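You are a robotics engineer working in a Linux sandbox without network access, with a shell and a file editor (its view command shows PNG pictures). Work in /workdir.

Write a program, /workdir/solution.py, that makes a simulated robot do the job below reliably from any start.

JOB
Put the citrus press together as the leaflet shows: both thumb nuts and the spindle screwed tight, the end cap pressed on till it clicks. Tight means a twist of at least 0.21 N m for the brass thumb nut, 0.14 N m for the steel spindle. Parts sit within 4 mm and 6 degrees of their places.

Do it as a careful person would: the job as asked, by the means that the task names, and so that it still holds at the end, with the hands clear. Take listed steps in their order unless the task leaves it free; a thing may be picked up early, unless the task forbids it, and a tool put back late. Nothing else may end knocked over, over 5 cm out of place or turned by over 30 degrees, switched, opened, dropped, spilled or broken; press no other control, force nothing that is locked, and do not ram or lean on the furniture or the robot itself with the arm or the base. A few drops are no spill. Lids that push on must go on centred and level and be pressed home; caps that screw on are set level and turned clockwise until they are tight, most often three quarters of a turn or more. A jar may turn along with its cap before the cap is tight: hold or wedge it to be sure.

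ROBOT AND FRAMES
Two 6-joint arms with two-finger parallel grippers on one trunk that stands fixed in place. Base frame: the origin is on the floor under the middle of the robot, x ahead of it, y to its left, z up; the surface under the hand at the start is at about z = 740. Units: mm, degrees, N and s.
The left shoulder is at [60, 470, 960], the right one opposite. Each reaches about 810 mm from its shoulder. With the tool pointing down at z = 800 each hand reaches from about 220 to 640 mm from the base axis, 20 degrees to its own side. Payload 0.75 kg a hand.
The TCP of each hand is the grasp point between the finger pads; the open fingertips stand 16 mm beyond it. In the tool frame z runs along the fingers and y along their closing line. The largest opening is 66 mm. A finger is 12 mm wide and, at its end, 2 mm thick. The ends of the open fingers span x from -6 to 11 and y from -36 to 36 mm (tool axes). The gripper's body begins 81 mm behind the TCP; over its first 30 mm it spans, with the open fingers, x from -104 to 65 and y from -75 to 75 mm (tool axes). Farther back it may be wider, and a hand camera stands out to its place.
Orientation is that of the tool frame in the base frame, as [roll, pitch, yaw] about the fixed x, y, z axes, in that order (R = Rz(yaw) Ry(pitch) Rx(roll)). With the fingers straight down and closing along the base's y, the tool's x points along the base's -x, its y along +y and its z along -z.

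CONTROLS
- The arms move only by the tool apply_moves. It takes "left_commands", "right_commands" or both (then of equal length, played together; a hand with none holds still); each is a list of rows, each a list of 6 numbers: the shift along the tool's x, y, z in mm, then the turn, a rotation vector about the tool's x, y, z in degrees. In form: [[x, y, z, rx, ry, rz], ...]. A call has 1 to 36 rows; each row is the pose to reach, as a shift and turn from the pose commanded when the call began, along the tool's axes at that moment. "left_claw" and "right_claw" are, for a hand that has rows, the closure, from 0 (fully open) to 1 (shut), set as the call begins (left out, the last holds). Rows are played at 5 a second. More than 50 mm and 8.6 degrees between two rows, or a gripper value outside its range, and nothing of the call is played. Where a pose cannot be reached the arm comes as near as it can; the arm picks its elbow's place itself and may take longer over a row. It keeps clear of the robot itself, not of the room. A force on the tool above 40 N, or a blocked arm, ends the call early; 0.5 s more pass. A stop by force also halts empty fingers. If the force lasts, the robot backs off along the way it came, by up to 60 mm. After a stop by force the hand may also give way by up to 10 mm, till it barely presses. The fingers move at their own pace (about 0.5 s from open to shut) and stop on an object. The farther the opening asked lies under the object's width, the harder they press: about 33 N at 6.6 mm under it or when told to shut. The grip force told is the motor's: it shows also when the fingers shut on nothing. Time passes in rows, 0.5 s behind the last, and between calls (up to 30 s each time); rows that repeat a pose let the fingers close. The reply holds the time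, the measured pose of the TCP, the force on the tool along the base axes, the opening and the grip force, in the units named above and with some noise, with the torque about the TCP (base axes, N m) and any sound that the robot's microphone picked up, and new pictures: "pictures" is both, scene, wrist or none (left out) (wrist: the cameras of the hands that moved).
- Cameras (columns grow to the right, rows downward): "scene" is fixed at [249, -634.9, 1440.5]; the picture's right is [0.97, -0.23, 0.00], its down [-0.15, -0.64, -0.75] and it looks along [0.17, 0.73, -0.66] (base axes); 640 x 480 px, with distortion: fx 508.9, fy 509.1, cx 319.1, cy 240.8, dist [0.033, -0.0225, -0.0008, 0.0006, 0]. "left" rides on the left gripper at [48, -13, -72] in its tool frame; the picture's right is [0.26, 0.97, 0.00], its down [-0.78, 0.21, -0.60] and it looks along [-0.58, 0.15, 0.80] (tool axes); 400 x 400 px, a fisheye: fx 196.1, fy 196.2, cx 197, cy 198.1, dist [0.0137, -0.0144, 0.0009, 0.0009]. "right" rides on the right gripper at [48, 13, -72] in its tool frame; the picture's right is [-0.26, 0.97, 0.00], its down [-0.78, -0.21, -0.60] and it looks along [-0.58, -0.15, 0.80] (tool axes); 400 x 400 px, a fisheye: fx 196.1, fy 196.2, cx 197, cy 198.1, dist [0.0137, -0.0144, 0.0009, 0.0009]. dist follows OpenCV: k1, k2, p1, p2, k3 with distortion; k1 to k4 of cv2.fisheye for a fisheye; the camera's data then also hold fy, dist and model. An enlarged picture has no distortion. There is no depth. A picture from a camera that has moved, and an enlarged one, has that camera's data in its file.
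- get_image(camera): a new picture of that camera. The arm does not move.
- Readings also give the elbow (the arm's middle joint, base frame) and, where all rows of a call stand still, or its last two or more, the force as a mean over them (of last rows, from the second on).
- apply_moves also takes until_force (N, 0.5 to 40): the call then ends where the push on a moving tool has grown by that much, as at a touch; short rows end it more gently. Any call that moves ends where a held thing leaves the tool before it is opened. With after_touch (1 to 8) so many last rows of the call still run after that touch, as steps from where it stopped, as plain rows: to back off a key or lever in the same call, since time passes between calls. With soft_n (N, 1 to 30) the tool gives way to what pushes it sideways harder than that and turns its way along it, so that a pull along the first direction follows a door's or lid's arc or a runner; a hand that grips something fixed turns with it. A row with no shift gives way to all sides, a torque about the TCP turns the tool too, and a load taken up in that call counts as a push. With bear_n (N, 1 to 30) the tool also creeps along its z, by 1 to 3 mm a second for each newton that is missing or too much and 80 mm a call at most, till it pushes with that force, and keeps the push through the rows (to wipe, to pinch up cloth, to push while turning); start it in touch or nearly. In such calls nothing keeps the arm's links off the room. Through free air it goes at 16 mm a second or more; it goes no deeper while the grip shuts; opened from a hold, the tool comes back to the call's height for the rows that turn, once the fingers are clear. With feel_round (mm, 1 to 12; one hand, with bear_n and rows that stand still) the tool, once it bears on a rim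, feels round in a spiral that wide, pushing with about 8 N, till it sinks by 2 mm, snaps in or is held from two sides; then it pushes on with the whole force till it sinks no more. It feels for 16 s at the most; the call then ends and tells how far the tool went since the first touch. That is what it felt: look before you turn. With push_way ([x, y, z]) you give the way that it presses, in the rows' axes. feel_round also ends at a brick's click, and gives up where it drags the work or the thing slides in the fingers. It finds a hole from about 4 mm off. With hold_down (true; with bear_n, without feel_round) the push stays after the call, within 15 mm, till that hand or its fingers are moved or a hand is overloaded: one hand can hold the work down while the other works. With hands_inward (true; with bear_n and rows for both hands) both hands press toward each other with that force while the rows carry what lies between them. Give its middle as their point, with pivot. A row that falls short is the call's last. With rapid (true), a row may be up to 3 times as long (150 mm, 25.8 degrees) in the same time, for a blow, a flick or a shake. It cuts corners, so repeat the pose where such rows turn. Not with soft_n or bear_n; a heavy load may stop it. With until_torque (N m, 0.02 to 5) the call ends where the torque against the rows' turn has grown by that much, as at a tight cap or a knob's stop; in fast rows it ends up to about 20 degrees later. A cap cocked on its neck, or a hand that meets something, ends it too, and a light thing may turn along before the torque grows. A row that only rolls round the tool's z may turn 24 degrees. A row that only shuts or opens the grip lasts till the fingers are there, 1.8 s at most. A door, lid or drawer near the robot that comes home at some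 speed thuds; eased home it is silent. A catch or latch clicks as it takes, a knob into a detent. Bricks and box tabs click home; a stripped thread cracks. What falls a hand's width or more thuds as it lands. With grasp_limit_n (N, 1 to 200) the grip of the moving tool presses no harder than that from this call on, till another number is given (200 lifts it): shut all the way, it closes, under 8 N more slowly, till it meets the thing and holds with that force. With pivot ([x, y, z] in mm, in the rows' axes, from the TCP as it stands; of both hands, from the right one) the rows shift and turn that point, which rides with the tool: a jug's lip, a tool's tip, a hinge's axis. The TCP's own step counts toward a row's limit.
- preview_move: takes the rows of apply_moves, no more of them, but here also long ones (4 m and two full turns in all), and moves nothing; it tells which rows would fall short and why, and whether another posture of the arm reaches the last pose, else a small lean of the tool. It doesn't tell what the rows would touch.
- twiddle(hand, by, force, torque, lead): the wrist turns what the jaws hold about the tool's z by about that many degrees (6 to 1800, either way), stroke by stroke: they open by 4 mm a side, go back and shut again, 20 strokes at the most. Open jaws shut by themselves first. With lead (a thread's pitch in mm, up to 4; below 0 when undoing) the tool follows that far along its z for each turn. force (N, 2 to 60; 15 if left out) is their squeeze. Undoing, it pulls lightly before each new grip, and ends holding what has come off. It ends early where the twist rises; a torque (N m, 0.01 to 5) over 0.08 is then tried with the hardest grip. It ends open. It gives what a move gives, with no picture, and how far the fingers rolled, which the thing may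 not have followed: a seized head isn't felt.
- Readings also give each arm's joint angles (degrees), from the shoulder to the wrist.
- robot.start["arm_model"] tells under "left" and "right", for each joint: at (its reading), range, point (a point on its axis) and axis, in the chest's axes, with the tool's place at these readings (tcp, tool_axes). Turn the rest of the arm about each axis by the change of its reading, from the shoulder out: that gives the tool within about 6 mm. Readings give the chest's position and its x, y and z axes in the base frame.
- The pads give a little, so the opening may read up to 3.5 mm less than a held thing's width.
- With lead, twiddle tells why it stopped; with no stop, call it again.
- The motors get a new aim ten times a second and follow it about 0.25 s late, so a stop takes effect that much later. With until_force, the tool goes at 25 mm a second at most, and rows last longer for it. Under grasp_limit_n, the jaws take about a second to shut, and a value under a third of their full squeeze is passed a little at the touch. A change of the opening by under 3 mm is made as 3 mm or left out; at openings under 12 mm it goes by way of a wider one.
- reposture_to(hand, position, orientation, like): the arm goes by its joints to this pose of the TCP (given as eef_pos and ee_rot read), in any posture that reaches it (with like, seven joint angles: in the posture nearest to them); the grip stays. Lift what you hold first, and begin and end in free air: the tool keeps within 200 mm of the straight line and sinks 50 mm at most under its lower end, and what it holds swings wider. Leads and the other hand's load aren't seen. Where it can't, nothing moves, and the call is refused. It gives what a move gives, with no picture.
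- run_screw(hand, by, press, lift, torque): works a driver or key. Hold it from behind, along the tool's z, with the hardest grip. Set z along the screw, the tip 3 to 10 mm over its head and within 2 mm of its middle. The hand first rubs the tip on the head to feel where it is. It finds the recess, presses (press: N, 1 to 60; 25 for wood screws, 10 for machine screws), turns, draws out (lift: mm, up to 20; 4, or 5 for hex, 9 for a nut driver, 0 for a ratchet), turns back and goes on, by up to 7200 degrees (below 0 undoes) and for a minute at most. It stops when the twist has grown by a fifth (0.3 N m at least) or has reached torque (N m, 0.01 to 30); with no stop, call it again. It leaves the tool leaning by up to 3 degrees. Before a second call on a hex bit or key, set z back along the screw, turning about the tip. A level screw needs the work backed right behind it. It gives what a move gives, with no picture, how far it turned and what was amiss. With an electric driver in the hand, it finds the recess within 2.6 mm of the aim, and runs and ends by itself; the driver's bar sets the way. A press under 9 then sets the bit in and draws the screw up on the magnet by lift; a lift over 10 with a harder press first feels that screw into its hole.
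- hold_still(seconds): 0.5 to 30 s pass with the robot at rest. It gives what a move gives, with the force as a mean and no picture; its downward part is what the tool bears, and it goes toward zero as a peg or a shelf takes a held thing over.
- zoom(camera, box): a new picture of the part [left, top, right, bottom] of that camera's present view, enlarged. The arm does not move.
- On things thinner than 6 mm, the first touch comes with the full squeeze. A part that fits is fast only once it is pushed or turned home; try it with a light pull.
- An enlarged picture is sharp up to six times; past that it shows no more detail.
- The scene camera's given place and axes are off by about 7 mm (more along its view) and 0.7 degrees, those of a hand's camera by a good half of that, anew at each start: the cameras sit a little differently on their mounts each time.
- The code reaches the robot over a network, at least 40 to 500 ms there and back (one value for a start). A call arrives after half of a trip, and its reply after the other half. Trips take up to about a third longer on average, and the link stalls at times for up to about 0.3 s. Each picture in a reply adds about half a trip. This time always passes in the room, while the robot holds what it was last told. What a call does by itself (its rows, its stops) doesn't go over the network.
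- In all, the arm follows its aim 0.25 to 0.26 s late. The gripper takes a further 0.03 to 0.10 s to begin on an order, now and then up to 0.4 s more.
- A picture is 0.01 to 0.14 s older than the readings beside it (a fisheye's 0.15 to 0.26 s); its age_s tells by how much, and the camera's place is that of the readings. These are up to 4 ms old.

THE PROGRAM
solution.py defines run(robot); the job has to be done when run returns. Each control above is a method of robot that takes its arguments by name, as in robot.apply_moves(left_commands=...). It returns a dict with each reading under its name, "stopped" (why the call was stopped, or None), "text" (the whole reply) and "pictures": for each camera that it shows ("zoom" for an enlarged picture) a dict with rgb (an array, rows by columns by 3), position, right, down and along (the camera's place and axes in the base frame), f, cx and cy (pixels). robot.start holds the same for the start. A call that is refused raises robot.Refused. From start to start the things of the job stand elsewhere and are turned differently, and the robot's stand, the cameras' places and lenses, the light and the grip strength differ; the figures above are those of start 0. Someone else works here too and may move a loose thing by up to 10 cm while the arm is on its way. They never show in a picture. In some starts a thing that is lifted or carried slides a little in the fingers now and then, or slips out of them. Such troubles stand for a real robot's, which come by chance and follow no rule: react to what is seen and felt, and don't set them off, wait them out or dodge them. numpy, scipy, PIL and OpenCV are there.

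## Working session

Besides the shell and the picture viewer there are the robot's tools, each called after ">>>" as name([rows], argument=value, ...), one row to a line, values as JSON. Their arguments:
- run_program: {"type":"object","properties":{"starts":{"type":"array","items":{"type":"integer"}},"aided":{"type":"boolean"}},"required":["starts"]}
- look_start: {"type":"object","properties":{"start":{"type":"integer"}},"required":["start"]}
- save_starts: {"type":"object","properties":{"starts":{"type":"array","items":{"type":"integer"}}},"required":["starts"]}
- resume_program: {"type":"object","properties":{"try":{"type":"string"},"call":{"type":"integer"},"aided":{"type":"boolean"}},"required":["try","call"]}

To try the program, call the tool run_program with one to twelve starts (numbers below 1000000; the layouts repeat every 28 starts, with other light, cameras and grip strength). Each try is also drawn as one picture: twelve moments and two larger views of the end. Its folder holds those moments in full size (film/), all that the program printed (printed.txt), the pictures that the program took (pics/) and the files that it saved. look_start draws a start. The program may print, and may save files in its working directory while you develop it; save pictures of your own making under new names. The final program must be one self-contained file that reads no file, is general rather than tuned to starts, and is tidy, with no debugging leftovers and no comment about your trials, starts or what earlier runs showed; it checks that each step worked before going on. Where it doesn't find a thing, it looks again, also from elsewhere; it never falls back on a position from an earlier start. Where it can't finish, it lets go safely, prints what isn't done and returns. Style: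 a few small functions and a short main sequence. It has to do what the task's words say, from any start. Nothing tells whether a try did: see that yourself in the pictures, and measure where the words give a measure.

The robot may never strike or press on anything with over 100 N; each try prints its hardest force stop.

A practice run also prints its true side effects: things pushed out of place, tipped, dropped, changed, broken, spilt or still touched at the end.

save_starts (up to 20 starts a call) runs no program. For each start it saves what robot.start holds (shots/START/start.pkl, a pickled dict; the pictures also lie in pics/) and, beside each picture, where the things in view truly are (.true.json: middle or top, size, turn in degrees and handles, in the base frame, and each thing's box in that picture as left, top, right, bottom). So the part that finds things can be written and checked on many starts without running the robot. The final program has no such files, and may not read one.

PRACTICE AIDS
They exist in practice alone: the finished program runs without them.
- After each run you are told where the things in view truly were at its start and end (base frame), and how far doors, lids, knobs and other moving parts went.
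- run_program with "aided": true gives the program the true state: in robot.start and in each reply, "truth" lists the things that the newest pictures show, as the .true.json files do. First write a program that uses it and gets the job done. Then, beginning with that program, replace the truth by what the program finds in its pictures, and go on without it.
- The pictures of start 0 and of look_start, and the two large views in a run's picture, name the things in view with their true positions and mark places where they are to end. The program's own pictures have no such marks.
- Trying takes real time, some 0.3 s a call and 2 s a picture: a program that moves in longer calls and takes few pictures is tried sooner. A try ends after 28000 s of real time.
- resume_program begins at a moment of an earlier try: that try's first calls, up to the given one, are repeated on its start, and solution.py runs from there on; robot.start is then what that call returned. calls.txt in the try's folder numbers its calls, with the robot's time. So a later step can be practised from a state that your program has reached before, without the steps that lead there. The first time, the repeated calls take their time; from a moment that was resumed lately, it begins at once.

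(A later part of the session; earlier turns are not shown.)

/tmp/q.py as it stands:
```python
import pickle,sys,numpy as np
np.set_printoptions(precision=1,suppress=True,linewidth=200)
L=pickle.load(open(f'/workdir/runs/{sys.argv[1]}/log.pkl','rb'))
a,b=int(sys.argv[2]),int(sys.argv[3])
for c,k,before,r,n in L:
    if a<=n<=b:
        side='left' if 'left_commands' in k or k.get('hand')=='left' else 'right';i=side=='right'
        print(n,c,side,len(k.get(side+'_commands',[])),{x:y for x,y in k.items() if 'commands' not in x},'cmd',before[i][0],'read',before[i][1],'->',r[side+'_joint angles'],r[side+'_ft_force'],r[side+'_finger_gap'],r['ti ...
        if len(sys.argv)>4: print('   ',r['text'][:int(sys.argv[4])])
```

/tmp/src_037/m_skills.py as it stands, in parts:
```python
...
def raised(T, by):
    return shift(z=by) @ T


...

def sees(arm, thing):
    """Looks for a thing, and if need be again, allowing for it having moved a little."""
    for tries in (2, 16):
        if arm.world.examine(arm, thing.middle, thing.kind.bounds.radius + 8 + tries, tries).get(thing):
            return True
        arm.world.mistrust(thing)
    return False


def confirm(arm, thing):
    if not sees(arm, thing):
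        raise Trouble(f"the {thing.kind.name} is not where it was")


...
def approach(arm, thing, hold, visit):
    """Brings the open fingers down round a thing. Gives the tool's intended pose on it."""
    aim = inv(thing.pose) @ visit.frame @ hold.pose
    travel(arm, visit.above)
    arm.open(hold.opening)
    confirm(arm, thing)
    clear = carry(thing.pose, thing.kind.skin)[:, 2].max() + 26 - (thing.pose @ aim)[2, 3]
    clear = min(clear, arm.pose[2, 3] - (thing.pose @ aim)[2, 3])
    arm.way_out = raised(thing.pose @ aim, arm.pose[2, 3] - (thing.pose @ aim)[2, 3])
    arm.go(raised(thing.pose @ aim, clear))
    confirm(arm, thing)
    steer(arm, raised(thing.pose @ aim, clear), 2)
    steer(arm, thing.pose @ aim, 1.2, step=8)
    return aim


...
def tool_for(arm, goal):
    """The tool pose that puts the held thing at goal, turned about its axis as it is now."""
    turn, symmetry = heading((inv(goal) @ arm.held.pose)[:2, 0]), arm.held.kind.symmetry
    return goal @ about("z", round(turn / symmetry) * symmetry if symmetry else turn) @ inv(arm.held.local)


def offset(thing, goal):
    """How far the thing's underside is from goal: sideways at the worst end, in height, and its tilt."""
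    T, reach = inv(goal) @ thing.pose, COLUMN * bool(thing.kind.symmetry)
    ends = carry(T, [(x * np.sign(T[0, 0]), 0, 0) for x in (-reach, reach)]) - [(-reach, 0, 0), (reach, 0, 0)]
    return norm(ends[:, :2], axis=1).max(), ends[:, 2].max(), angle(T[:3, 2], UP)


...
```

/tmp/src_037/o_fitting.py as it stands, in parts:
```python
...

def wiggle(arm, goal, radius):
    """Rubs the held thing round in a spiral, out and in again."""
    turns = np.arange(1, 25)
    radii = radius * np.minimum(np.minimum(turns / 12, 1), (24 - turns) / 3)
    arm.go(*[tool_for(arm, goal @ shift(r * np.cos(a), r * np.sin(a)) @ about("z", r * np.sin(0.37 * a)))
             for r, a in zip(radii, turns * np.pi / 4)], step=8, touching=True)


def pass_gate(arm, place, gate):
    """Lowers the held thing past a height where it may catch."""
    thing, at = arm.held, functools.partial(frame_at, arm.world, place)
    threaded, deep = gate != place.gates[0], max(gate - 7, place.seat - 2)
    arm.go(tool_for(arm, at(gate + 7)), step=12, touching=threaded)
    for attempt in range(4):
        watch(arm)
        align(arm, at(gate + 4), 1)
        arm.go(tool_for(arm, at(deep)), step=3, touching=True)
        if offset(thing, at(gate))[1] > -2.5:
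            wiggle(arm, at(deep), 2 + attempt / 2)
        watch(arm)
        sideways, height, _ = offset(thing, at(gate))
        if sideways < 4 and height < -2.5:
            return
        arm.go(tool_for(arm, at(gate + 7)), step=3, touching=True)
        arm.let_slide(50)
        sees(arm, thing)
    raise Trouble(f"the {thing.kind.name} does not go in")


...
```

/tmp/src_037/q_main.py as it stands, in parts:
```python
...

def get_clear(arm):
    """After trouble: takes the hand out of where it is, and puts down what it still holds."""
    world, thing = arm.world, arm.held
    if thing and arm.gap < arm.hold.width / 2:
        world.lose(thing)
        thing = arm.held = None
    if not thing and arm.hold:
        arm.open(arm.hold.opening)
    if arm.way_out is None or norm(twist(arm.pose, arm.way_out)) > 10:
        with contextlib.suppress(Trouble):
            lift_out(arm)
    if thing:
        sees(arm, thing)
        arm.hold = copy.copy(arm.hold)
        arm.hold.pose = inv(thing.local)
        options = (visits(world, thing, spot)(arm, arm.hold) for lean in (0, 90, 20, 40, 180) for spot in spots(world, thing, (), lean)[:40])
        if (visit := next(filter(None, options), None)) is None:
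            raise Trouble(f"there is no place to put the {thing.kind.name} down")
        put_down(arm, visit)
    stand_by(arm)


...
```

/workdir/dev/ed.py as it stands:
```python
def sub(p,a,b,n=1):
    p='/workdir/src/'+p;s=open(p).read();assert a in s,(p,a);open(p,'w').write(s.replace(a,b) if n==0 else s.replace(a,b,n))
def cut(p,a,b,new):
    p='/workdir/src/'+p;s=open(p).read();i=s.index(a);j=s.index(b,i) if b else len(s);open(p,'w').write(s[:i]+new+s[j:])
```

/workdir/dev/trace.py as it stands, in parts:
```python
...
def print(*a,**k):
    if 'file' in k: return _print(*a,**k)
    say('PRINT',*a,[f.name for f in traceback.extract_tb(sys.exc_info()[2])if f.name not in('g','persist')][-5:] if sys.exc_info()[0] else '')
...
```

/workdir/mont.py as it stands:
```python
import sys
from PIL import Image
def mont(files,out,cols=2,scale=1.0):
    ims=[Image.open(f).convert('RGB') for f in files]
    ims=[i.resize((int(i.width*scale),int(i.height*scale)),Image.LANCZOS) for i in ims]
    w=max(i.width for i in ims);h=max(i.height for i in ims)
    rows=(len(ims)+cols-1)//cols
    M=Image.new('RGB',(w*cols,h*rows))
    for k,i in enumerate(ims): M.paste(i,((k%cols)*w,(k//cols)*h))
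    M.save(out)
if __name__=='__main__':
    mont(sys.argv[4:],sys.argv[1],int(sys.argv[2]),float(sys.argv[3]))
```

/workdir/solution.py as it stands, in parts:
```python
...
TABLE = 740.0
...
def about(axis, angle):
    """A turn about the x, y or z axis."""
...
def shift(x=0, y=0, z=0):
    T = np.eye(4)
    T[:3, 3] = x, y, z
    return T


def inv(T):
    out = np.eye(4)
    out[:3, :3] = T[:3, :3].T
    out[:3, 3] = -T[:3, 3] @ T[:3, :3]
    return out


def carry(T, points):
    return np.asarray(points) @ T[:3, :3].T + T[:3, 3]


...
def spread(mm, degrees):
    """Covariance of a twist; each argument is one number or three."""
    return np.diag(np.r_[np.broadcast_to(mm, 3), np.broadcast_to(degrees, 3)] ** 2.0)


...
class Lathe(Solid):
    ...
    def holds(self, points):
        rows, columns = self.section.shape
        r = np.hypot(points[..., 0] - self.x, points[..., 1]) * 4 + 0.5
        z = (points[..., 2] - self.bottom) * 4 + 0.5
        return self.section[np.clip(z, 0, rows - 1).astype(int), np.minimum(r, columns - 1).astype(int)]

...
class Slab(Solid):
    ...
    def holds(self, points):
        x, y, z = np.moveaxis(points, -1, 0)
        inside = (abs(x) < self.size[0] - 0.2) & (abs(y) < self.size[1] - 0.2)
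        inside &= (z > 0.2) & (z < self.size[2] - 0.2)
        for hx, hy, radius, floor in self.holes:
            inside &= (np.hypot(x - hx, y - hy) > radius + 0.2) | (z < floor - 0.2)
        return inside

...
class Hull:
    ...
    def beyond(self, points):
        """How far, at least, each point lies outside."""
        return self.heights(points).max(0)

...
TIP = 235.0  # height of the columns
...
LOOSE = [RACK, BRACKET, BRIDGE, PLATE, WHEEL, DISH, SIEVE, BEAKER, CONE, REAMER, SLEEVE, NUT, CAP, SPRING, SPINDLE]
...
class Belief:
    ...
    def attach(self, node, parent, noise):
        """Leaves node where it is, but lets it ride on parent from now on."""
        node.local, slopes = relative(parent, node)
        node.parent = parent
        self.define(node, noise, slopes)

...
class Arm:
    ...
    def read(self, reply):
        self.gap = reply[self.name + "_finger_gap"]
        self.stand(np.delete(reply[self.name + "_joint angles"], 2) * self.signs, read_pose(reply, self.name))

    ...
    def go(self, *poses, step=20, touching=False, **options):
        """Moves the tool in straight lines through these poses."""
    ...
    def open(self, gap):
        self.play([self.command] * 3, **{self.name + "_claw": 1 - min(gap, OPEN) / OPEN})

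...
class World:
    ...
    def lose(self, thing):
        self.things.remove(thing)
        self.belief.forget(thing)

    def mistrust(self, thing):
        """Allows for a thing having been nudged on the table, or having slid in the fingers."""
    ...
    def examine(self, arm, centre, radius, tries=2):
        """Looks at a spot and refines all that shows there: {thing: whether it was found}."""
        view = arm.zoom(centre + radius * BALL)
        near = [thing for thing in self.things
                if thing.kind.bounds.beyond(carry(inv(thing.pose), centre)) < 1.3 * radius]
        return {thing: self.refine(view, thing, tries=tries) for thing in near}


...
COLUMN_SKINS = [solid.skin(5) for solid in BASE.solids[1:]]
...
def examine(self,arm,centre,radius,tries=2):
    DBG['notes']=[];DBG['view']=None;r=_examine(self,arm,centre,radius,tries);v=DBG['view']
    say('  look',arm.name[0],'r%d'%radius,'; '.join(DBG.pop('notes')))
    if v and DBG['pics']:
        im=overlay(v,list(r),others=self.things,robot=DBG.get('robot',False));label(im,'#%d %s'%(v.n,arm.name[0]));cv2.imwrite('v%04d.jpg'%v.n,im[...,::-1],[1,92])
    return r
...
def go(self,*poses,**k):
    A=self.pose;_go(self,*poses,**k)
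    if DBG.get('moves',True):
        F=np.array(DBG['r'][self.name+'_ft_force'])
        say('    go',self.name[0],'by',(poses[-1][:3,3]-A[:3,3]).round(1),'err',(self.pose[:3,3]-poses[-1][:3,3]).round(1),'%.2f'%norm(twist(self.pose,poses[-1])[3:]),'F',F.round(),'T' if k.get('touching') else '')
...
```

```bash
cd /workdir; ls runs/037_start14/pics | grep -E '^10[0-9][0-9]_.*png'; python3 mont.py /tmp/m.png 3 0.7 runs/037_start14/pics/{1006,1009,1013,1014,1016,1017}_zoom.png; python3 /tmp/q.py 037_start14 1006 1013 200
```

```text
1028_zoom.png
1029_zoom.png
1030_zoom.png
1031_zoom.png
1035_zoom.png
1036_zoom.png
1037_zoom.png
1038_zoom.png
1040_zoom.png
1041_zoom.png
1042_zoom.png
1043_zoom.png
1044_zoom.png
1049_zoom.png
1050_zoom.png
1051_zoom.png
1052_zoom.png
1054_zoom.png
1055_zoom.png
1056_zoom.png
1057_zoom.png
1058_zoom.png
1062_zoom.png
1063_zoom.png
1064_zoom.png
1065_zoom.png
1068_zoom.png
1072_zoom.png
1073_zoom.png
1075_zoom.png
1076_zoom.png
1081_zoom.png
1082_zoom.png
1085_zoom.png
1086_zoom.png
1089_zoom.png
1090_zoom.png
1093_zoom.png
1094_zoom.png
1097_zoom.png
1098_zoom.png
1007 apply_moves left 4 {} cmd [-37.2  44.5  42.7 -20.5 116.2 -34.2] read [-37.2  47.3  42.1 -20.4 116.7 -34.2] -> [37.3, 47.6, 0.0, 38.6, 20.6, 119.7, 35.0] [-7.0, 6.8, -2.2] 57.4 1651.6
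    time_s: 1651.6
left_eef_pos: [399.5, 135.0, 969.3]
left_ee_rot: [-176.3, -32.3, 170.6]
left_ft_force: [-7.0, 6.8, -2.2]
left_ft_torque: [-0.04, -0.14, 0.13]
left_finger_gap: 57.4
left_grasp_force: 32.
1008 apply_moves left 7 {} cmd [-37.3  47.1  37.8 -20.9 119.9 -35.1] read [-37.3  47.6  38.6 -20.6 119.7 -35.1] -> [42.0, 29.5, 0.0, 56.5, 10.6, 101.5, 33.7] [2.3, -1.7, -1.2] 57.4 1653.7
    time_s: 1653.7
left_eef_pos: [387.1, 126.9, 1017.7]
left_ee_rot: [-175.2, -12.0, 169.8]
left_ft_force: [2.3, -1.7, -1.2]
left_ft_torque: [0.17, 0.23, -0.21]
left_finger_gap: 57.4
left_grasp_force: 33.
1010 apply_moves left 18 {} cmd [-42.1  27.3  56.5 -10.6 101.4 -33.8] read [-42.   29.4  56.7 -10.6 101.3 -33.7] -> [11.0, 38.0, 0.0, 63.9, 32.1, 104.8, -85.3] [-3.2, -5.6, 6.0] 58.9 1659.4
    time_s: 1659.4
left_eef_pos: [473.9, 284.8, 948.1]
left_ee_rot: [-148.8, 29.0, 91.1]
left_ft_force: [-3.2, -5.6, 6.0]
left_ft_torque: [0.21, 0.02, 0.53]
left_finger_gap: 58.9
left_grasp_force: 27.1
le
1011 apply_moves left 8 {} cmd [ -9.5  39.1  62.5 -30.8 106.1  88.6] read [-11.   38.1  63.9 -32.1 104.8  85.3] -> [-1.0, 41.3, 0.0, 67.3, 40.0, 107.0, -133.7] [-8.5, -4.8, 11.3] 55.9 1661.7
    time_s: 1661.7
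left_eef_pos: [487.1, 354.1, 930.6]
left_ee_rot: [175.5, 53.0, 45.6]
left_ft_force: [-8.5, -4.8, 11.3]
left_ft_torque: [0.27, 0.09, 0.44]
left_finger_gap: 55.9
left_grasp_force: 31.3
le
1012 reposture_to left 0 {'hand': 'left', 'position': [487.3797059528973, 355.3199653279396, 934.9777767102848], 'orientation': [174.60117059455467, 52.97055401886595, 45.003853295363704], 'like': [-1.1802916730049242, 40.85305353043469, 0.0, 67.25476146950989, 40.34465618978524, 107.26248391281838, -133.81087514032006]} cmd [  1.2  40.9  67.3 -40.3 107.3 133.8] read [  0.9  41.3  67.3 -40.1 107.1 133.7] -> [-0.2, 41.4, 0.0, 67.4, 40.0, 107.2, -133.0] [-4.8, -0.9, 1.0] 55.9 1662.6
    time_s: 1662.6
left_eef_pos: [484.3, 348.9, 929.3]
left_ee_rot: [177.0, 53.4, 46.4]
left_ft_force: [-4.8, -0.9, 1.0]
left_ft_torque: [0.11, -0.08, 0.29]
left_finger_gap: 55.9
left_grasp_force: 30.2
leTraceback (most recent call last):
  File "/workdir/mont.py", line 12, in <module>
    mont(sys.argv[4:],sys.argv[1],int(sys.argv[2]),float(sys.argv[3]))
    ~~~~^^^^^^^^^^^^^^^^^^^^^^^^^^^^^^^^^^^^^^^^^^^^^^^^^^^^^^^^^^^^^^
  File "/workdir/mont.py", line 4, in mont
    ims=[Image.open(f).convert('RGB') for f in files]
         ~~~~~~~~~~^^^
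    fp = builtins.open(filename, "rb")
FileNotFoundError: [Errno 2] No such file or directory: 'runs/037_start14/pics/1006_zoom.png'
```

View /tmp/m.png

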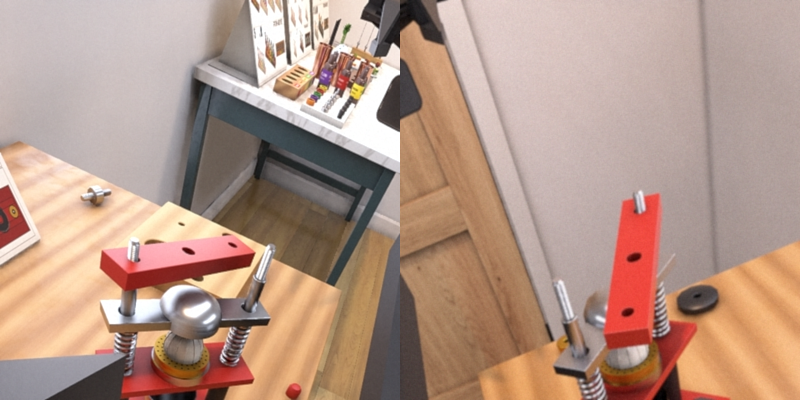

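```bash
cd /workdir; cat > /tmp/e38.py <<'EOF'
exec(open('dev/ed.py').read())
cut('o_fitting.py','def wiggle(','def pass_gate(','''def wiggle(arm, goal, radius):
    """Rubs the held thing lightly round in a spiral, out and in again, and then pushes it on to goal."""
    turns, light = np.arange(1, 37), raised(goal, max(offset(arm.held, goal)[1] - 4, 0))
    radii = radius * np.minimum(np.minimum(turns / 18, 1), (36 - turns) / 3)
    arm.go(*[tool_for(arm, light @ shift(r * np.cos(a), r * np.sin(a)) @ about("z", r * np.sin(0.37 * a)))
             for r, a in zip(radii, turns * np.pi / 4)], step=8, touching=True)
    arm.go(tool_for(arm, goal), step=3, touching=True)


''')
sub('o_fitting.py','wiggle(arm, at(deep), 2 + attempt / 2)','wiggle(arm, at(deep), (3.5 if thing.kind.radius > 28 else 2) + attempt / 2)')
sub('o_fitting.py','''        sideways, height, _ = offset(thing, at(gate))
        if sideways < 4 and height < -2.5:''','''        sideways, height, tilt = offset(thing, at(gate))
        if sideways < 4 and height < -2.5 and tilt < 5:''')
cut('m_skills.py','def sees(','def confirm(','''def sees(arm, thing):
    """Looks for a thing, and if need be again, allowing for it having moved a little.
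    Tells whether it was found; None if too little of it shows to tell."""
    for tries in (2, 16):
        if found := arm.world.examine(arm, thing.middle, thing.kind.bounds.radius + 8 + tries, tries).get(thing):
            break
        arm.world.mistrust(thing)
    return found


''')
sub('m_skills.py','''def confirm(arm, thing):
    if not sees(arm, thing):
''','''def confirm(arm, thing, may_be_hidden=False):
    found = sees(arm, thing)
    if not (found or may_be_hidden and found is None):
''')
sub('m_skills.py','''    arm.open(hold.opening)
    confirm(arm, thing)
''','''    arm.open(hold.opening)
    confirm(arm, thing, may_be_hidden=True)
''')
sub('q_main.py','''def get_clear(arm):
    """After trouble: takes the hand out of where it is, and puts down what it still holds."""
    world, thing = arm.world, arm.held
    if thing and arm.gap < arm.hold.width / 2:
        world.lose(thing)
        thing = arm.held = None
    if not thing and arm.hold:
''','''def unthread(arm):
    """Lifts the held part straight off the columns if it is on them; one that jams is to stay there."""
    world, thing = arm.world, arm.held
    if thing.kind.bounds.beyond(carry(inv(thing.pose) @ world.base.pose, np.vstack(COLUMN_SKINS))).min() < 0:
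        try:
            arm.go(raised(arm.pose, TABLE + TIP + 15 - carry(thing.pose, thing.kind.skin)[:, 2].min()), step=5, until_force=20)
        except Trouble:
            world.belief.attach(thing, world.table, spread(2, 3))
            arm.held = None


def get_clear(arm):
    """After trouble: takes the hand out of where it is, and puts down what it still holds."""
    if arm.held and arm.gap < arm.hold.width / 2:
        arm.world.lose(arm.held)
        arm.held = None
    elif arm.held:
        unthread(arm)
    world, thing = arm.world, arm.held
    if not thing and arm.hold:
''')
EOF
python3 /tmp/e38.py && ./mk.sh dev/trace.py; for k in DISH BEAKER CONE SIEVE WHEEL; do :; done; python3 -c "
exec(open('solution.py').read())
print([(k.name,round(k.radius,1)) for k in LOOSE])"; grep -h ' gate ' runs/036_*/dbg.txt | awk '{print}' | sed -E 's/.* gate [0-9.]+ (.*) offset \[ *([-0-9.]+) +([-0-9.]+) +([-0-9.]+) *\].*/\4 \1/' | sort -n | tail -12
```

```text
2389 solution.py
2.84 thumb nut
2.86 spring
2.94 spring
3.83 thumb nut
4.04 thumb nut
4.19 thumb nut
4.51 press plate
4.88 bracket
5.1 beaker
5.62 bridge
5.87 end cap
6.49 bracket
```

```bash
cd /workdir; cat dbg.txt | tail -1; rm dbg.txt; grep -h ' gate ' runs/037_start24/dbg.txt | cut -c1-150;  grep -h ' gate ' runs/03[356]_*/dbg.txt | sed -E 's/.* gate ([0-9.]+) (.*) offset \[ *([-0-9.]+) +([-0-9.]+) +([-0-9.]+) *\].*/\5 \2 \1 \3 \4/' | sort -n | tail -16
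```

```text
   0.0 #0 PRINT [('rack', np.float64(145.0)), ('bracket', np.float64(81.3)), ('bridge', np.float64(77.5)), ('press plate', np.float64(77.5)), ('handwheel', np.float64(27.4)), ('drip dish', np.float64(29.0)), ('pip sieve', np.float64(27.0)), ('beaker', np.float64(28.0)), ('juice cone', np.float64(29.0)), ('reamer', np.float64(18.8)), ('sleeve', np.float64(11.0)), ('thumb nut', np.float64(14.7)), ('end cap', np.float64(10.0)), ('spring', np.float64(9.8)), ('spindle', np.float64(13.0))] 
1354.4 #828  gate 20 drip dish offset [ 3.85 -2.53  6.03] [-1.19 -3.66 -2.53]
3. drip dish 20 1.66 -4.04
3.42 bridge 235 1.14 -5.46
3.72 bridge 235 0.34 -3.79
3.83 thumb nut 236 0.59 -6.72
3.86 thumb nut 236 0.94 -6.3
3.86 thumb nut 236 1.34 -2.62
4.02 end cap 260.7 1.89 -4.29
4.04 thumb nut 236 0.52 -5.97
4.19 thumb nut 236 0.7 -5.62
4.51 press plate 206.5 1.04 -4.2
4.88 bracket 206.5 0.45 -3.65
5.1 beaker 29 3.89 -2.69
5.62 bridge 235 1.14 -2.74
5.87 end cap 260.7 0.7 -6.86
6.49 bracket 206.5 0.73 -2.79
7.68 pip sieve 122.5 2.63 -4.27
```

```bash
cd /workdir; python3 - <<'EOF'
exec(open('dev/ed.py').read())
sub('o_fitting.py','if sideways < 4 and height < -2.5 and tilt < 5:','if sideways < 4 and height < (-2.5 if tilt < 5 else -5):')
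EOF
./mk.sh dev/trace.py
```

```text
2389 solution.py
```

>>> run_program(starts=[56,42,31,34,35,36,37,38,39,40,41,43])

```text
start 56: the program ran to its end; ended at 2537 s after 1682 calls; force stops 0; side effects: none; picture: runs/038_start56/film.png
truly, at the start (base frame, mm): press base middle [474.0, 55.0, 857.0], turned 87.0 degrees; black drip dish middle [666.0, 385.0, 747.0], turned -69.0 degrees; juice beaker middle [646.0, 293.0, 770.0], turned -106.0 degrees; wide red bracket middle [471.0, 260.0, 744.0], turned 88.0 degrees; juice cone middle [591.0, 131.0, 754.0], turned 58.0 degrees; brass pip sieve middle [345.0, -97.0, 748.0], turned 73.0 degrees; ribbed reamer middle [305.0, -258.0, 757.0], turned -51.0 degrees; black sleeve middle [286.0, -198.0, 782.0], turned 165.0 degrees; return spring middle [327.0, -161.0, 767.0], turned 99.0 degrees; black sleeve middle [606.0, 43.0, 782.0], turned 102.0 degrees; return spring middle [315.0, -34.0, 767.0], turned 41.0 degrees; domed press plate middle [386.0, 337.0, 751.0], turned -90.0 degrees; narrow red bridge middle [313.0, 379.0, 747.0], turned 101.0 degrees; black handwheel middle [346.0, 37.0, 746.0], turned -61.0 degrees; brass thumb nut middle [621.0, 106.0, 747.0], turned 21.0 degrees; brass thumb nut middle [376.0, 173.0, 747.0], turned -86.0 degrees
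truly, at the end (base frame, mm): press base middle [377.0, 89.0, 857.0], turned 28.0 degrees; black drip dish middle [377.0, 88.0, 761.0], turned -102.0 degrees; juice beaker middle [378.0, 88.0, 788.0], turned -167.0 degrees; wide red bracket middle [377.0, 89.0, 849.0], turned 28.0 degrees; juice cone middle [377.0, 88.0, 847.0], turned 39.0 degrees; brass pip sieve middle [377.0, 89.0, 863.0], turned 57.0 degrees; ribbed reamer middle [376.0, 89.0, 881.0], turned 125.0 degrees; black sleeve middle [326.0, 62.0, 802.0], turned 118.0 degrees; return spring middle [327.0, 62.0, 880.0], turned 67.0 degrees; black sleeve middle [428.0, 116.0, 802.0], turned 58.0 degrees; return spring middle [428.0, 116.0, 880.0], turned -5.0 degrees; domed press plate middle [376.0, 88.0, 919.0], turned 28.0 degrees; narrow red bridge middle [377.0, 88.0, 954.0], turned -152.0 degrees; black handwheel middle [377.0, 88.0, 983.0], turned -35.0 degrees; brass thumb nut middle [428.0, 116.0, 968.0], turned -2.0 degrees; brass thumb nut middle [326.0, 61.0, 968.0], turned -143.0 degrees

start 42: the program ran to its end; ended at 2480 s after 1634 calls; force stops 0; side effects: none; picture: runs/038_start42/film.png
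truly, at the start (base frame, mm): press base middle [500.0, 97.0, 857.0], turned 178.0 degrees; black drip dish middle [646.0, 324.0, 747.0], turned 90.0 degrees; juice beaker middle [619.0, 241.0, 770.0], turned 57.0 degrees; wide red bracket middle [505.0, 354.0, 744.0], turned 82.0 degrees; juice cone middle [304.0, 10.0, 754.0], turned 119.0 degrees; brass pip sieve middle [317.0, 131.0, 748.0], turned -91.0 degrees; ribbed reamer middle [365.0, -254.0, 757.0], turned 172.0 degrees; black sleeve middle [309.0, -169.0, 782.0], turned -126.0 degrees; return spring middle [352.0, -109.0, 767.0], turned 70.0 degrees; black sleeve middle [660.0, -243.0, 782.0], turned 164.0 degrees; return spring middle [307.0, -234.0, 767.0], turned -63.0 degrees; domed press plate middle [377.0, 331.0, 751.0], turned -95.0 degrees; narrow red bridge middle [296.0, 370.0, 747.0], turned -92.0 degrees; black handwheel middle [358.0, 12.0, 746.0], turned -8.0 degrees; brass thumb nut middle [527.0, -16.0, 747.0], turned 13.0 degrees; brass thumb nut middle [526.0, 202.0, 747.0], turned -61.0 degrees
truly, at the end (base frame, mm): press base middle [385.0, 131.0, 857.0], turned 176.0 degrees; black drip dish middle [386.0, 130.0, 761.0], turned 42.0 degrees; juice beaker middle [387.0, 128.0, 788.0], turned 23.0 degrees; wide red bracket middle [385.0, 131.0, 849.0], turned 176.0 degrees; juice cone middle [386.0, 131.0, 847.0], turned 176.0 degrees; brass pip sieve middle [387.0, 132.0, 863.0], turned 11.0 degrees; ribbed reamer middle [387.0, 133.0, 881.0], turned -86.0 degrees; black sleeve middle [328.0, 135.0, 802.0], turned -114.0 degrees; return spring middle [328.0, 135.0, 880.0], turned 51.0 degrees; black sleeve middle [444.0, 127.0, 802.0], turned 177.0 degrees; return spring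 middle [444.0, 127.0, 880.0], turned -68.0 degrees; domed press plate middle [386.0, 131.0, 919.0], turned -4.0 degrees; narrow red bridge middle [386.0, 130.0, 954.0], turned -4.0 degrees; black handwheel middle [386.0, 130.0, 983.0], turned -57.0 degrees; brass thumb nut middle [443.0, 126.0, 968.0], turned 60.0 degrees; brass thumb nut middle [328.0, 135.0, 968.0], turned -148.0 degrees

start 31: the program ran to its end; ended at 2946 s after 2238 calls; force stops 0; side effects: none; picture: runs/038_start31/film.png
truly, at the start (base frame, mm): press base middle [599.0, 124.0, 857.0], turned -161.0 degrees; black drip dish middle [655.0, 445.0, 747.0], turned -11.0 degrees; juice beaker middle [745.0, 404.0, 770.0], turned 118.0 degrees; wide red bracket middle [530.0, 370.0, 744.0], turned -90.0 degrees; juice cone middle [325.0, -68.0, 755.0], turned 119.0 degrees; brass pip sieve middle [367.0, -88.0, 748.0], turned -107.0 degrees; ribbed reamer middle [328.0, -203.0, 757.0], turned -19.0 degrees; black sleeve middle [382.0, 65.0, 782.0], turned -179.0 degrees; return spring middle [446.0, 87.0, 767.0], turned 122.0 degrees; black sleeve middle [415.0, -229.0, 782.0], turned -162.0 degrees; return spring middle [640.0, 12.0, 767.0], turned 116.0 degrees; domed press plate middle [439.0, 348.0, 751.0], turned -83.0 degrees; narrow red bridge middle [345.0, 309.0, 747.0], turned -89.0 degrees; black handwheel middle [438.0, 205.0, 746.0], turned 40.0 degrees; brass thumb nut middle [712.0, 258.0, 747.0], turned -66.0 degrees; brass thumb nut middle [604.0, 329.0, 747.0], turned -162.0 degrees
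truly, at the end (base frame, mm): press base middle [478.0, 234.0, 857.0], turned -83.0 degrees; black drip dish middle [478.0, 235.0, 761.0], turned 23.0 degrees; juice beaker middle [479.0, 234.0, 788.0], turned 141.0 degrees; wide red bracket middle [478.0, 234.0, 849.0], turned -83.0 degrees; juice cone middle [479.0, 233.0, 847.0], turned 172.0 degrees; brass pip sieve middle [478.0, 232.0, 863.0], turned -51.0 degrees; ribbed reamer middle [478.0, 233.0, 881.0], turned 63.0 degrees; black sleeve middle [486.0, 177.0, 802.0], turned -151.0 degrees; return spring middle [486.0, 176.0, 880.0], turned 115.0 degrees; black sleeve middle [471.0, 291.0, 802.0], turned -108.0 degrees; return spring middle [471.0, 292.0, 880.0], turned 65.0 degrees; domed press plate middle [478.0, 234.0, 919.0], turned -82.0 degrees; narrow red bridge middle [478.0, 235.0, 954.0], turned -83.0 degrees; black handwheel middle [478.0, 234.0, 983.0], turned -98.0 degrees; brass thumb nut middle [470.0, 292.0, 968.0], turned -53.0 degrees; brass thumb nut middle [485.0, 177.0, 968.0], turned -161.0 degrees

start 34: the program ran to its end; ended at 2034 s after 1288 calls; force stops 0; side effects: none; picture: runs/038_start34/film.png
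truly, at the start (base frame, mm): press base middle [455.0, 92.0, 857.0], turned -98.0 degrees; black drip dish middle [629.0, 190.0, 747.0], turned -59.0 degrees; juice beaker middle [662.0, 416.0, 770.0], turned 9.0 degrees; wide red bracket middle [499.0, 315.0, 744.0], turned -88.0 degrees; juice cone middle [368.0, -50.0, 754.0], turned 170.0 degrees; brass pip sieve middle [299.0, 65.0, 748.0], turned -97.0 degrees; ribbed reamer middle [287.0, -20.0, 757.0], turned -97.0 degrees; black sleeve middle [621.0, 113.0, 782.0], turned -143.0 degrees; return spring middle [601.0, 47.0, 767.0], turned 134.0 degrees; black sleeve middle [338.0, -257.0, 782.0], turned 101.0 degrees; return spring middle [628.0, -30.0, 767.0], turned 119.0 degrees; domed press plate middle [387.0, 316.0, 751.0], turned -98.0 degrees; narrow red bridge middle [270.0, 282.0, 747.0], turned -87.0 degrees; black handwheel middle [300.0, -136.0, 746.0], turned -61.0 degrees; brass thumb nut middle [478.0, 437.0, 747.0], turned -115.0 degrees; brass thumb nut middle [294.0, 133.0, 747.0], turned 100.0 degrees
truly, at the end (base frame, mm): press base middle [435.0, 149.0, 857.0], turned -122.0 degrees; black drip dish middle [435.0, 147.0, 761.0], turned -42.0 degrees; juice beaker middle [435.0, 148.0, 788.0], turned -39.0 degrees; wide red bracket middle [435.0, 148.0, 849.0], turned 58.0 degrees; juice cone middle [436.0, 147.0, 847.0], turned 168.0 degrees; brass pip sieve middle [435.0, 148.0, 863.0], turned -158.0 degrees; ribbed reamer middle [435.0, 148.0, 881.0], turned -144.0 degrees; black sleeve middle [466.0, 198.0, 802.0], turned -173.0 degrees; black sleeve middle [405.0, 100.0, 802.0], turned 70.0 degrees; return spring middle [405.0, 100.0, 880.0], turned 104.0 degrees; domed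 press plate middle [435.0, 150.0, 919.0], turned -122.0 degrees; narrow red bridge middle [435.0, 148.0, 954.0], turned -122.0 degrees; black handwheel middle [435.0, 147.0, 983.0], turned -17.0 degrees; brass thumb nut middle [465.0, 198.0, 968.0], turned -140.0 degrees; brass thumb nut middle [404.0, 99.0, 968.0], turned 122.0 degrees; steel spindle middle [435.0, 148.0, 967.0], turned -115.0 degrees

start 35: the program ran to its end; ended at 2756 s after 1776 calls; force stops 0; side effects: none; picture: runs/038_start35/film.png
truly, at the start (base frame, mm): press base middle [548.0, -44.0, 857.0], turned -141.0 degrees; black drip dish middle [508.0, 339.0, 747.0], turned -154.0 degrees; juice beaker middle [628.0, 247.0, 770.0], turned -112.0 degrees; wide red bracket middle [504.0, 199.0, 744.0], turned 103.0 degrees; juice cone middle [370.0, -361.0, 754.0], turned 1.0 degrees; brass pip sieve middle [339.0, -167.0, 748.0], turned 152.0 degrees; ribbed reamer middle [315.0, -293.0, 757.0], turned 13.0 degrees; black sleeve middle [362.0, -9.0, 782.0], turned -87.0 degrees; return spring middle [639.0, -330.0, 767.0], turned 31.0 degrees; black sleeve middle [638.0, -211.0, 782.0], turned -7.0 degrees; return spring middle [385.0, -69.0, 767.0], turned 16.0 degrees; domed press plate middle [388.0, 220.0, 751.0], turned -90.0 degrees; narrow red bridge middle [304.0, 184.0, 747.0], turned 70.0 degrees; black handwheel middle [303.0, -41.0, 746.0], turned 88.0 degrees; brass thumb nut middle [332.0, 45.0, 747.0], turned -95.0 degrees; brass thumb nut middle [591.0, 108.0, 747.0], turned 8.0 degrees
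truly, at the end (base frame, mm): press base middle [389.0, 104.0, 857.0], turned -152.0 degrees; black drip dish middle [390.0, 103.0, 761.0], turned 14.0 degrees; juice beaker middle [391.0, 102.0, 788.0], turned -132.0 degrees; wide red bracket middle [389.0, 104.0, 849.0], turned 28.0 degrees; juice cone middle [391.0, 103.0, 847.0], turned -17.0 degrees; brass pip sieve middle [391.0, 103.0, 863.0], turned 151.0 degrees; ribbed reamer middle [391.0, 104.0, 881.0], turned 27.0 degrees; black sleeve middle [338.0, 76.0, 802.0], turned -32.0 degrees; return spring middle [339.0, 76.0, 880.0], turned 112.0 degrees; return spring middle [440.0, 130.0, 880.0], turned -17.0 degrees; domed press plate middle [389.0, 104.0, 919.0], turned 29.0 degrees; narrow red bridge middle [389.0, 103.0, 954.0], turned -152.0 degrees; black handwheel middle [389.0, 103.0, 983.0], turned 130.0 degrees; brass thumb nut middle [440.0, 131.0, 968.0], turned -93.0 degrees; brass thumb nut middle [338.0, 76.0, 968.0], turned -61.0 degrees; steel spindle middle [389.0, 103.0, 967.0], turned -122.0 degrees

start 36: the program ran to its end; ended at 2321 s after 1537 calls; force stops 0; side effects: none; picture: runs/038_start36/film.png
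truly, at the start (base frame, mm): press base middle [480.0, -21.0, 857.0], turned -88.0 degrees; black drip dish middle [636.0, 261.0, 747.0], turned -155.0 degrees; juice beaker middle [645.0, 71.0, 770.0], turned 163.0 degrees; wide red bracket middle [504.0, 268.0, 744.0], turned -111.0 degrees; juice cone middle [638.0, -267.0, 755.0], turned 66.0 degrees; brass pip sieve middle [336.0, -172.0, 748.0], turned 152.0 degrees; ribbed reamer middle [367.0, -395.0, 757.0], turned 77.0 degrees; black sleeve middle [614.0, -22.0, 782.0], turned -153.0 degrees; return spring middle [336.0, -74.0, 767.0], turned 143.0 degrees; black sleeve middle [552.0, -388.0, 782.0], turned -52.0 degrees; return spring middle [624.0, -117.0, 767.0], turned -5.0 degrees; domed press plate middle [377.0, 183.0, 751.0], turned -85.0 degrees; narrow red bridge middle [309.0, 229.0, 747.0], turned -92.0 degrees; black handwheel middle [287.0, 16.0, 746.0], turned -176.0 degrees; brass thumb nut middle [353.0, -26.0, 747.0], turned 99.0 degrees; brass thumb nut middle [251.0, 211.0, 747.0], turned -23.0 degrees
truly, at the end (base frame, mm): press base middle [374.0, 90.0, 857.0], turned -162.0 degrees; black drip dish middle [375.0, 88.0, 761.0], turned -178.0 degrees; juice beaker middle [375.0, 88.0, 788.0], turned 120.0 degrees; wide red bracket middle [374.0, 89.0, 849.0], turned -162.0 degrees; juice cone middle [374.0, 89.0, 847.0], turned 171.0 degrees; brass pip sieve middle [374.0, 90.0, 863.0], turned -175.0 degrees; ribbed reamer middle [373.0, 90.0, 881.0], turned 139.0 degrees; black sleeve middle [319.0, 73.0, 802.0], turned -152.0 degrees; return spring middle [430.0, 107.0, 880.0], turned 150.0 degrees; black sleeve middle [430.0, 107.0, 802.0], turned 40.0 degrees; return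 spring middle [319.0, 73.0, 880.0], turned 42.0 degrees; domed press plate middle [374.0, 90.0, 919.0], turned 18.0 degrees; narrow red bridge middle [374.0, 89.0, 954.0], turned 17.0 degrees; black handwheel middle [374.0, 89.0, 983.0], turned -85.0 degrees; brass thumb nut middle [319.0, 72.0, 968.0], turned 27.0 degrees; brass thumb nut middle [430.0, 107.0, 968.0], turned -119.0 degrees

start 37: the program ran to its end; ended at 2787 s after 1885 calls; force stops 0; side effects: none; picture: runs/038_start37/film.png
truly, at the start (base frame, mm): press base middle [489.0, -74.0, 857.0], turned -89.0 degrees; black drip dish middle [652.0, 108.0, 747.0], turned -76.0 degrees; juice beaker middle [622.0, 19.0, 770.0], turned 154.0 degrees; wide red bracket middle [506.0, 128.0, 744.0], turned -81.0 degrees; juice cone middle [334.0, -84.0, 754.0], turned -163.0 degrees; brass pip sieve middle [351.0, -324.0, 748.0], turned -97.0 degrees; ribbed reamer middle [310.0, -404.0, 757.0], turned 89.0 degrees; black sleeve middle [625.0, -173.0, 782.0], turned 48.0 degrees; return spring middle [645.0, -97.0, 767.0], turned -70.0 degrees; black sleeve middle [294.0, -216.0, 782.0], turned -81.0 degrees; return spring middle [344.0, -241.0, 767.0], turned 89.0 degrees; domed press plate middle [377.0, 162.0, 751.0], turned -75.0 degrees; narrow red bridge middle [282.0, 111.0, 747.0], turned 98.0 degrees; black handwheel middle [255.0, -110.0, 746.0], turned 34.0 degrees; brass thumb nut middle [360.0, -177.0, 747.0], turned -30.0 degrees; brass thumb nut middle [352.0, -10.0, 747.0], turned -102.0 degrees
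truly, at the end (base frame, mm): press base middle [441.0, 179.0, 857.0], turned -78.0 degrees; black drip dish middle [442.0, 178.0, 761.0], turned -33.0 degrees; juice beaker middle [443.0, 177.0, 788.0], turned -133.0 degrees; wide red bracket middle [441.0, 178.0, 849.0], turned 102.0 degrees; juice cone middle [443.0, 177.0, 847.0], turned -59.0 degrees; brass pip sieve middle [442.0, 177.0, 863.0], turned -39.0 degrees; ribbed reamer middle [443.0, 177.0, 881.0], turned 130.0 degrees; black sleeve middle [429.0, 235.0, 802.0], turned -167.0 degrees; return spring middle [429.0, 236.0, 880.0], turned 1.0 degrees; black sleeve middle [454.0, 123.0, 802.0], turned -174.0 degrees; return spring middle [454.0, 123.0, 880.0], turned 72.0 degrees; domed press plate middle [441.0, 179.0, 919.0], turned -78.0 degrees; narrow red bridge middle [442.0, 178.0, 954.0], turned 102.0 degrees; black handwheel middle [442.0, 178.0, 983.0], turned 107.0 degrees; brass thumb nut middle [429.0, 235.0, 968.0], turned -71.0 degrees; brass thumb nut middle [454.0, 122.0, 968.0], turned -156.0 degrees

start 38: the program ran to its end; ended at 1557 s after 955 calls; force stops 0; side effects: cp spring1 is still touched; picture: runs/038_start38/film.png
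truly, at the start (base frame, mm): press base middle [559.0, 53.0, 857.0], turned 168.0 degrees; black drip dish middle [585.0, 285.0, 747.0], turned -173.0 degrees; juice beaker middle [585.0, 182.0, 770.0], turned -61.0 degrees; wide red bracket middle [474.0, 228.0, 744.0], turned -91.0 degrees; juice cone middle [596.0, -116.0, 754.0], turned 170.0 degrees; brass pip sieve middle [466.0, -86.0, 748.0], turned -180.0 degrees; ribbed reamer middle [296.0, -6.0, 757.0], turned 39.0 degrees; black sleeve middle [398.0, -106.0, 782.0], turned -125.0 degrees; return spring middle [410.0, -2.0, 767.0], turned 73.0 degrees; black sleeve middle [656.0, -195.0, 782.0], turned 120.0 degrees; return spring middle [321.0, -361.0, 767.0], turned -126.0 degrees; domed press plate middle [393.0, 267.0, 751.0], turned -88.0 degrees; narrow red bridge middle [289.0, 281.0, 747.0], turned -113.0 degrees; black handwheel middle [319.0, -139.0, 746.0], turned 149.0 degrees; brass thumb nut middle [415.0, 63.0, 747.0], turned 175.0 degrees; brass thumb nut middle [524.0, -131.0, 747.0], turned -9.0 degrees
truly, at the end (base frame, mm): press base middle [360.0, 93.0, 857.0], turned -178.0 degrees; black drip dish middle [360.0, 92.0, 761.0], turned 166.0 degrees; juice beaker middle [360.0, 92.0, 788.0], turned -149.0 degrees; wide red bracket middle [359.0, 94.0, 849.0], turned 2.0 degrees; juice cone middle [360.0, 94.0, 847.0], turned -98.0 degrees; brass pip sieve middle [359.0, 94.0, 863.0], turned -103.0 degrees; ribbed reamer middle [359.0, 95.0, 881.0], turned 41.0 degrees; black sleeve middle [302.0, 92.0, 802.0], turned -145.0 degrees; return spring middle [302.0, 92.0, 880.0], turned 46.0 degrees; black sleeve middle [418.0, 96.0, 802.0], turned 153.0 degrees; return spring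 middle [421.0, 88.0, 1125.0], turned -109.0 degrees; domed press plate middle [393.0, 267.0, 751.0], turned -88.0 degrees; narrow red bridge middle [289.0, 281.0, 747.0], turned -113.0 degrees; black handwheel middle [319.0, -139.0, 746.0], turned 149.0 degrees; brass thumb nut middle [542.0, 344.0, 747.0], turned -171.0 degrees; brass thumb nut middle [524.0, -131.0, 747.0], turned -9.0 degrees

start 39: the program ran to its end; ended at 3802 s after 2031 calls; force stops 0; side effects: none; picture: runs/038_start39/film.png
truly, at the start (base frame, mm): press base middle [608.0, -78.0, 857.0], turned -92.0 degrees; black drip dish middle [443.0, 51.0, 747.0], turned -37.0 degrees; juice beaker middle [483.0, -68.0, 770.0], turned 132.0 degrees; wide red bracket middle [554.0, 216.0, 744.0], turned -126.0 degrees; juice cone middle [368.0, -412.0, 754.0], turned -131.0 degrees; brass pip sieve middle [366.0, -239.0, 748.0], turned -161.0 degrees; ribbed reamer middle [367.0, -309.0, 757.0], turned -4.0 degrees; black sleeve middle [338.0, -134.0, 782.0], turned 125.0 degrees; return spring middle [432.0, -308.0, 767.0], turned -150.0 degrees; black sleeve middle [628.0, -278.0, 787.0], turned 160.0 degrees; return spring middle [432.0, -206.0, 767.0], turned 150.0 degrees; domed press plate middle [423.0, 189.0, 751.0], turned -87.0 degrees; narrow red bridge middle [358.0, 168.0, 747.0], turned -91.0 degrees; black handwheel middle [400.0, -449.0, 746.0], turned -74.0 degrees; brass thumb nut middle [560.0, 71.0, 747.0], turned -19.0 degrees; brass thumb nut middle [445.0, -149.0, 747.0], turned -28.0 degrees
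truly, at the end (base frame, mm): press base middle [487.0, 250.0, 857.0], turned -84.0 degrees; black drip dish middle [488.0, 249.0, 761.0], turned 112.0 degrees; juice beaker middle [489.0, 248.0, 788.0], turned -161.0 degrees; wide red bracket middle [487.0, 250.0, 849.0], turned -84.0 degrees; juice cone middle [489.0, 250.0, 847.0], turned 37.0 degrees; brass pip sieve middle [489.0, 251.0, 863.0], turned -114.0 degrees; ribbed reamer middle [489.0, 251.0, 881.0], turned 11.0 degrees; black sleeve middle [493.0, 191.0, 802.0], turned -169.0 degrees; return spring middle [492.0, 191.0, 880.0], turned -174.0 degrees; black sleeve middle [481.0, 307.0, 802.0], turned -119.0 degrees; return spring middle [480.0, 306.0, 880.0], turned 92.0 degrees; domed press plate middle [486.0, 249.0, 919.0], turned -84.0 degrees; narrow red bridge middle [487.0, 250.0, 954.0], turned -84.0 degrees; black handwheel middle [488.0, 250.0, 983.0], turned -8.0 degrees; brass thumb nut middle [493.0, 192.0, 968.0], turned -141.0 degrees; brass thumb nut middle [480.0, 307.0, 968.0], turned 28.0 degrees

start 40: the program ran to its end; ended at 2704 s after 1781 calls; force stops 0; side effects: none; picture: runs/038_start40/film.png
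truly, at the start (base frame, mm): press base middle [452.0, 31.0, 857.0], turned -96.0 degrees; black drip dish middle [585.0, 213.0, 747.0], turned 48.0 degrees; juice beaker middle [339.0, 128.0, 770.0], turned 101.0 degrees; wide red bracket middle [490.0, 296.0, 744.0], turned -85.0 degrees; juice cone middle [322.0, -352.0, 754.0], turned 69.0 degrees; brass pip sieve middle [270.0, -139.0, 748.0], turned -1.0 degrees; ribbed reamer middle [271.0, -274.0, 757.0], turned 68.0 degrees; black sleeve middle [546.0, 15.0, 782.0], turned -164.0 degrees; return spring middle [325.0, -110.0, 767.0], turned -93.0 degrees; black sleeve middle [600.0, -230.0, 782.0], turned -5.0 degrees; return spring middle [376.0, -92.0, 767.0], turned 111.0 degrees; domed press plate middle [353.0, 264.0, 751.0], turned -90.0 degrees; narrow red bridge middle [272.0, 199.0, 747.0], turned -92.0 degrees; black handwheel middle [307.0, 40.0, 746.0], turned -45.0 degrees; brass thumb nut middle [336.0, -43.0, 747.0], turned 164.0 degrees; brass thumb nut middle [485.0, 166.0, 747.0], turned 10.0 degrees
truly, at the end (base frame, mm): press base middle [385.0, 95.0, 857.0], turned -143.0 degrees; black drip dish middle [385.0, 95.0, 761.0], turned -9.0 degrees; juice beaker middle [386.0, 94.0, 788.0], turned 51.0 degrees; wide red bracket middle [386.0, 94.0, 849.0], turned 37.0 degrees; juice cone middle [384.0, 95.0, 847.0], turned -160.0 degrees; brass pip sieve middle [385.0, 95.0, 863.0], turned 36.0 degrees; ribbed reamer middle [386.0, 95.0, 881.0], turned 89.0 degrees; black sleeve middle [432.0, 129.0, 802.0], turned 174.0 degrees; return spring middle [338.0, 59.0, 880.0], turned -84.0 degrees; black sleeve middle [339.0, 60.0, 802.0], turned 30.0 degrees; return spring middle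 [432.0, 128.0, 880.0], turned 103.0 degrees; domed press plate middle [385.0, 94.0, 919.0], turned 37.0 degrees; narrow red bridge middle [385.0, 94.0, 954.0], turned 37.0 degrees; black handwheel middle [385.0, 94.0, 983.0], turned -27.0 degrees; brass thumb nut middle [432.0, 129.0, 968.0], turned 103.0 degrees; brass thumb nut middle [339.0, 60.0, 968.0], turned -9.0 degrees

start 41: the program ran to its end; ended at 2405 s after 1704 calls; force stops 0; side effects: none; picture: runs/038_start41/film.png
truly, at the start (base frame, mm): press base middle [480.0, -20.0, 857.0], turned -90.0 degrees; black drip dish middle [569.0, 321.0, 747.0], turned -15.0 degrees; juice beaker middle [607.0, -57.0, 770.0], turned -135.0 degrees; wide red bracket middle [569.0, 202.0, 744.0], turned -170.0 degrees; juice cone middle [332.0, -157.0, 754.0], turned 160.0 degrees; brass pip sieve middle [297.0, 6.0, 748.0], turned -49.0 degrees; ribbed reamer middle [355.0, -286.0, 757.0], turned 42.0 degrees; black sleeve middle [496.0, -143.0, 782.0], turned 120.0 degrees; return spring middle [638.0, -229.0, 767.0], turned -66.0 degrees; black sleeve middle [283.0, -239.0, 782.0], turned -142.0 degrees; return spring middle [637.0, -172.0, 767.0], turned -6.0 degrees; domed press plate middle [412.0, 200.0, 751.0], turned 108.0 degrees; narrow red bridge middle [312.0, 156.0, 747.0], turned -102.0 degrees; black handwheel middle [337.0, -380.0, 746.0], turned 111.0 degrees; brass thumb nut middle [343.0, -114.0, 747.0], turned 52.0 degrees; brass thumb nut middle [371.0, -16.0, 747.0], turned -126.0 degrees
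truly, at the end (base frame, mm): press base middle [431.0, 133.0, 857.0], turned -114.0 degrees; black drip dish middle [432.0, 132.0, 761.0], turned 7.0 degrees; juice beaker middle [433.0, 133.0, 788.0], turned 7.0 degrees; wide red bracket middle [432.0, 133.0, 849.0], turned 65.0 degrees; juice cone middle [431.0, 133.0, 847.0], turned -148.0 degrees; brass pip sieve middle [431.0, 133.0, 863.0], turned -72.0 degrees; ribbed reamer middle [431.0, 133.0, 881.0], turned 33.0 degrees; black sleeve middle [408.0, 80.0, 802.0], turned 141.0 degrees; return spring middle [408.0, 81.0, 880.0], turned -31.0 degrees; black sleeve middle [456.0, 185.0, 802.0], turned -153.0 degrees; domed press plate middle [432.0, 133.0, 919.0], turned 65.0 degrees; narrow red bridge middle [431.0, 132.0, 954.0], turned -115.0 degrees; black handwheel middle [432.0, 132.0, 983.0], turned 68.0 degrees; brass thumb nut middle [455.0, 185.0, 968.0], turned 78.0 degrees; brass thumb nut middle [408.0, 80.0, 968.0], turned -173.0 degrees; steel spindle middle [431.0, 132.0, 967.0], turned -124.0 degrees

start 43: the program ran to its end; ended at 1858 s after 1231 calls; force stops 0; side effects: none; picture: runs/038_start43/film.png
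truly, at the start (base frame, mm): press base middle [447.0, -7.0, 857.0], turned -98.0 degrees; black drip dish middle [534.0, 273.0, 747.0], turned 69.0 degrees; juice beaker middle [531.0, 163.0, 770.0], turned -75.0 degrees; wide red bracket middle [610.0, 22.0, 744.0], turned 116.0 degrees; juice cone middle [320.0, -213.0, 763.0], turned 56.0 degrees; brass pip sieve middle [320.0, -216.0, 748.0], turned -135.0 degrees; ribbed reamer middle [323.0, -128.0, 757.0], turned -91.0 degrees; black sleeve middle [642.0, -240.0, 782.0], turned -74.0 degrees; return spring middle [562.0, -109.0, 767.0], turned -147.0 degrees; black sleeve middle [349.0, -353.0, 782.0], turned 143.0 degrees; return spring middle [395.0, -359.0, 767.0], turned -146.0 degrees; domed press plate middle [406.0, 203.0, 751.0], turned -86.0 degrees; narrow red bridge middle [327.0, 227.0, 747.0], turned -101.0 degrees; black handwheel middle [269.0, -24.0, 746.0], turned -92.0 degrees; brass thumb nut middle [342.0, -45.0, 747.0], turned -2.0 degrees; brass thumb nut middle [267.0, 46.0, 747.0], turned -2.0 degrees
truly, at the end (base frame, mm): press base middle [402.0, 111.0, 857.0], turned -112.0 degrees; black drip dish middle [403.0, 111.0, 761.0], turned 112.0 degrees; juice beaker middle [404.0, 110.0, 788.0], turned -97.0 degrees; wide red bracket middle [402.0, 110.0, 849.0], turned -112.0 degrees; juice cone middle [320.0, -213.0, 763.0], turned 56.0 degrees; brass pip sieve middle [320.0, -216.0, 748.0], turned -135.0 degrees; ribbed reamer middle [323.0, -128.0, 757.0], turned -91.0 degrees; return spring middle [562.0, -109.0, 767.0], turned -147.0 degrees; black sleeve middle [380.0, 58.0, 802.0], turned 138.0 degrees; return spring middle [395.0, -359.0, 767.0], turned -146.0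 degrees; domed press plate middle [467.0, 326.0, 751.0], turned 15.0 degrees; narrow red bridge middle [327.0, 227.0, 747.0], turned -101.0 degrees; black handwheel middle [269.0, -24.0, 746.0], turned -92.0 degrees; brass thumb nut middle [287.0, 104.0, 747.0], turned -46.0 degrees; brass thumb nut middle [267.0, 46.0, 747.0], turned -2.0 degrees; steel spindle middle [692.0, -287.0, 753.0], turned -102.0 degrees
```

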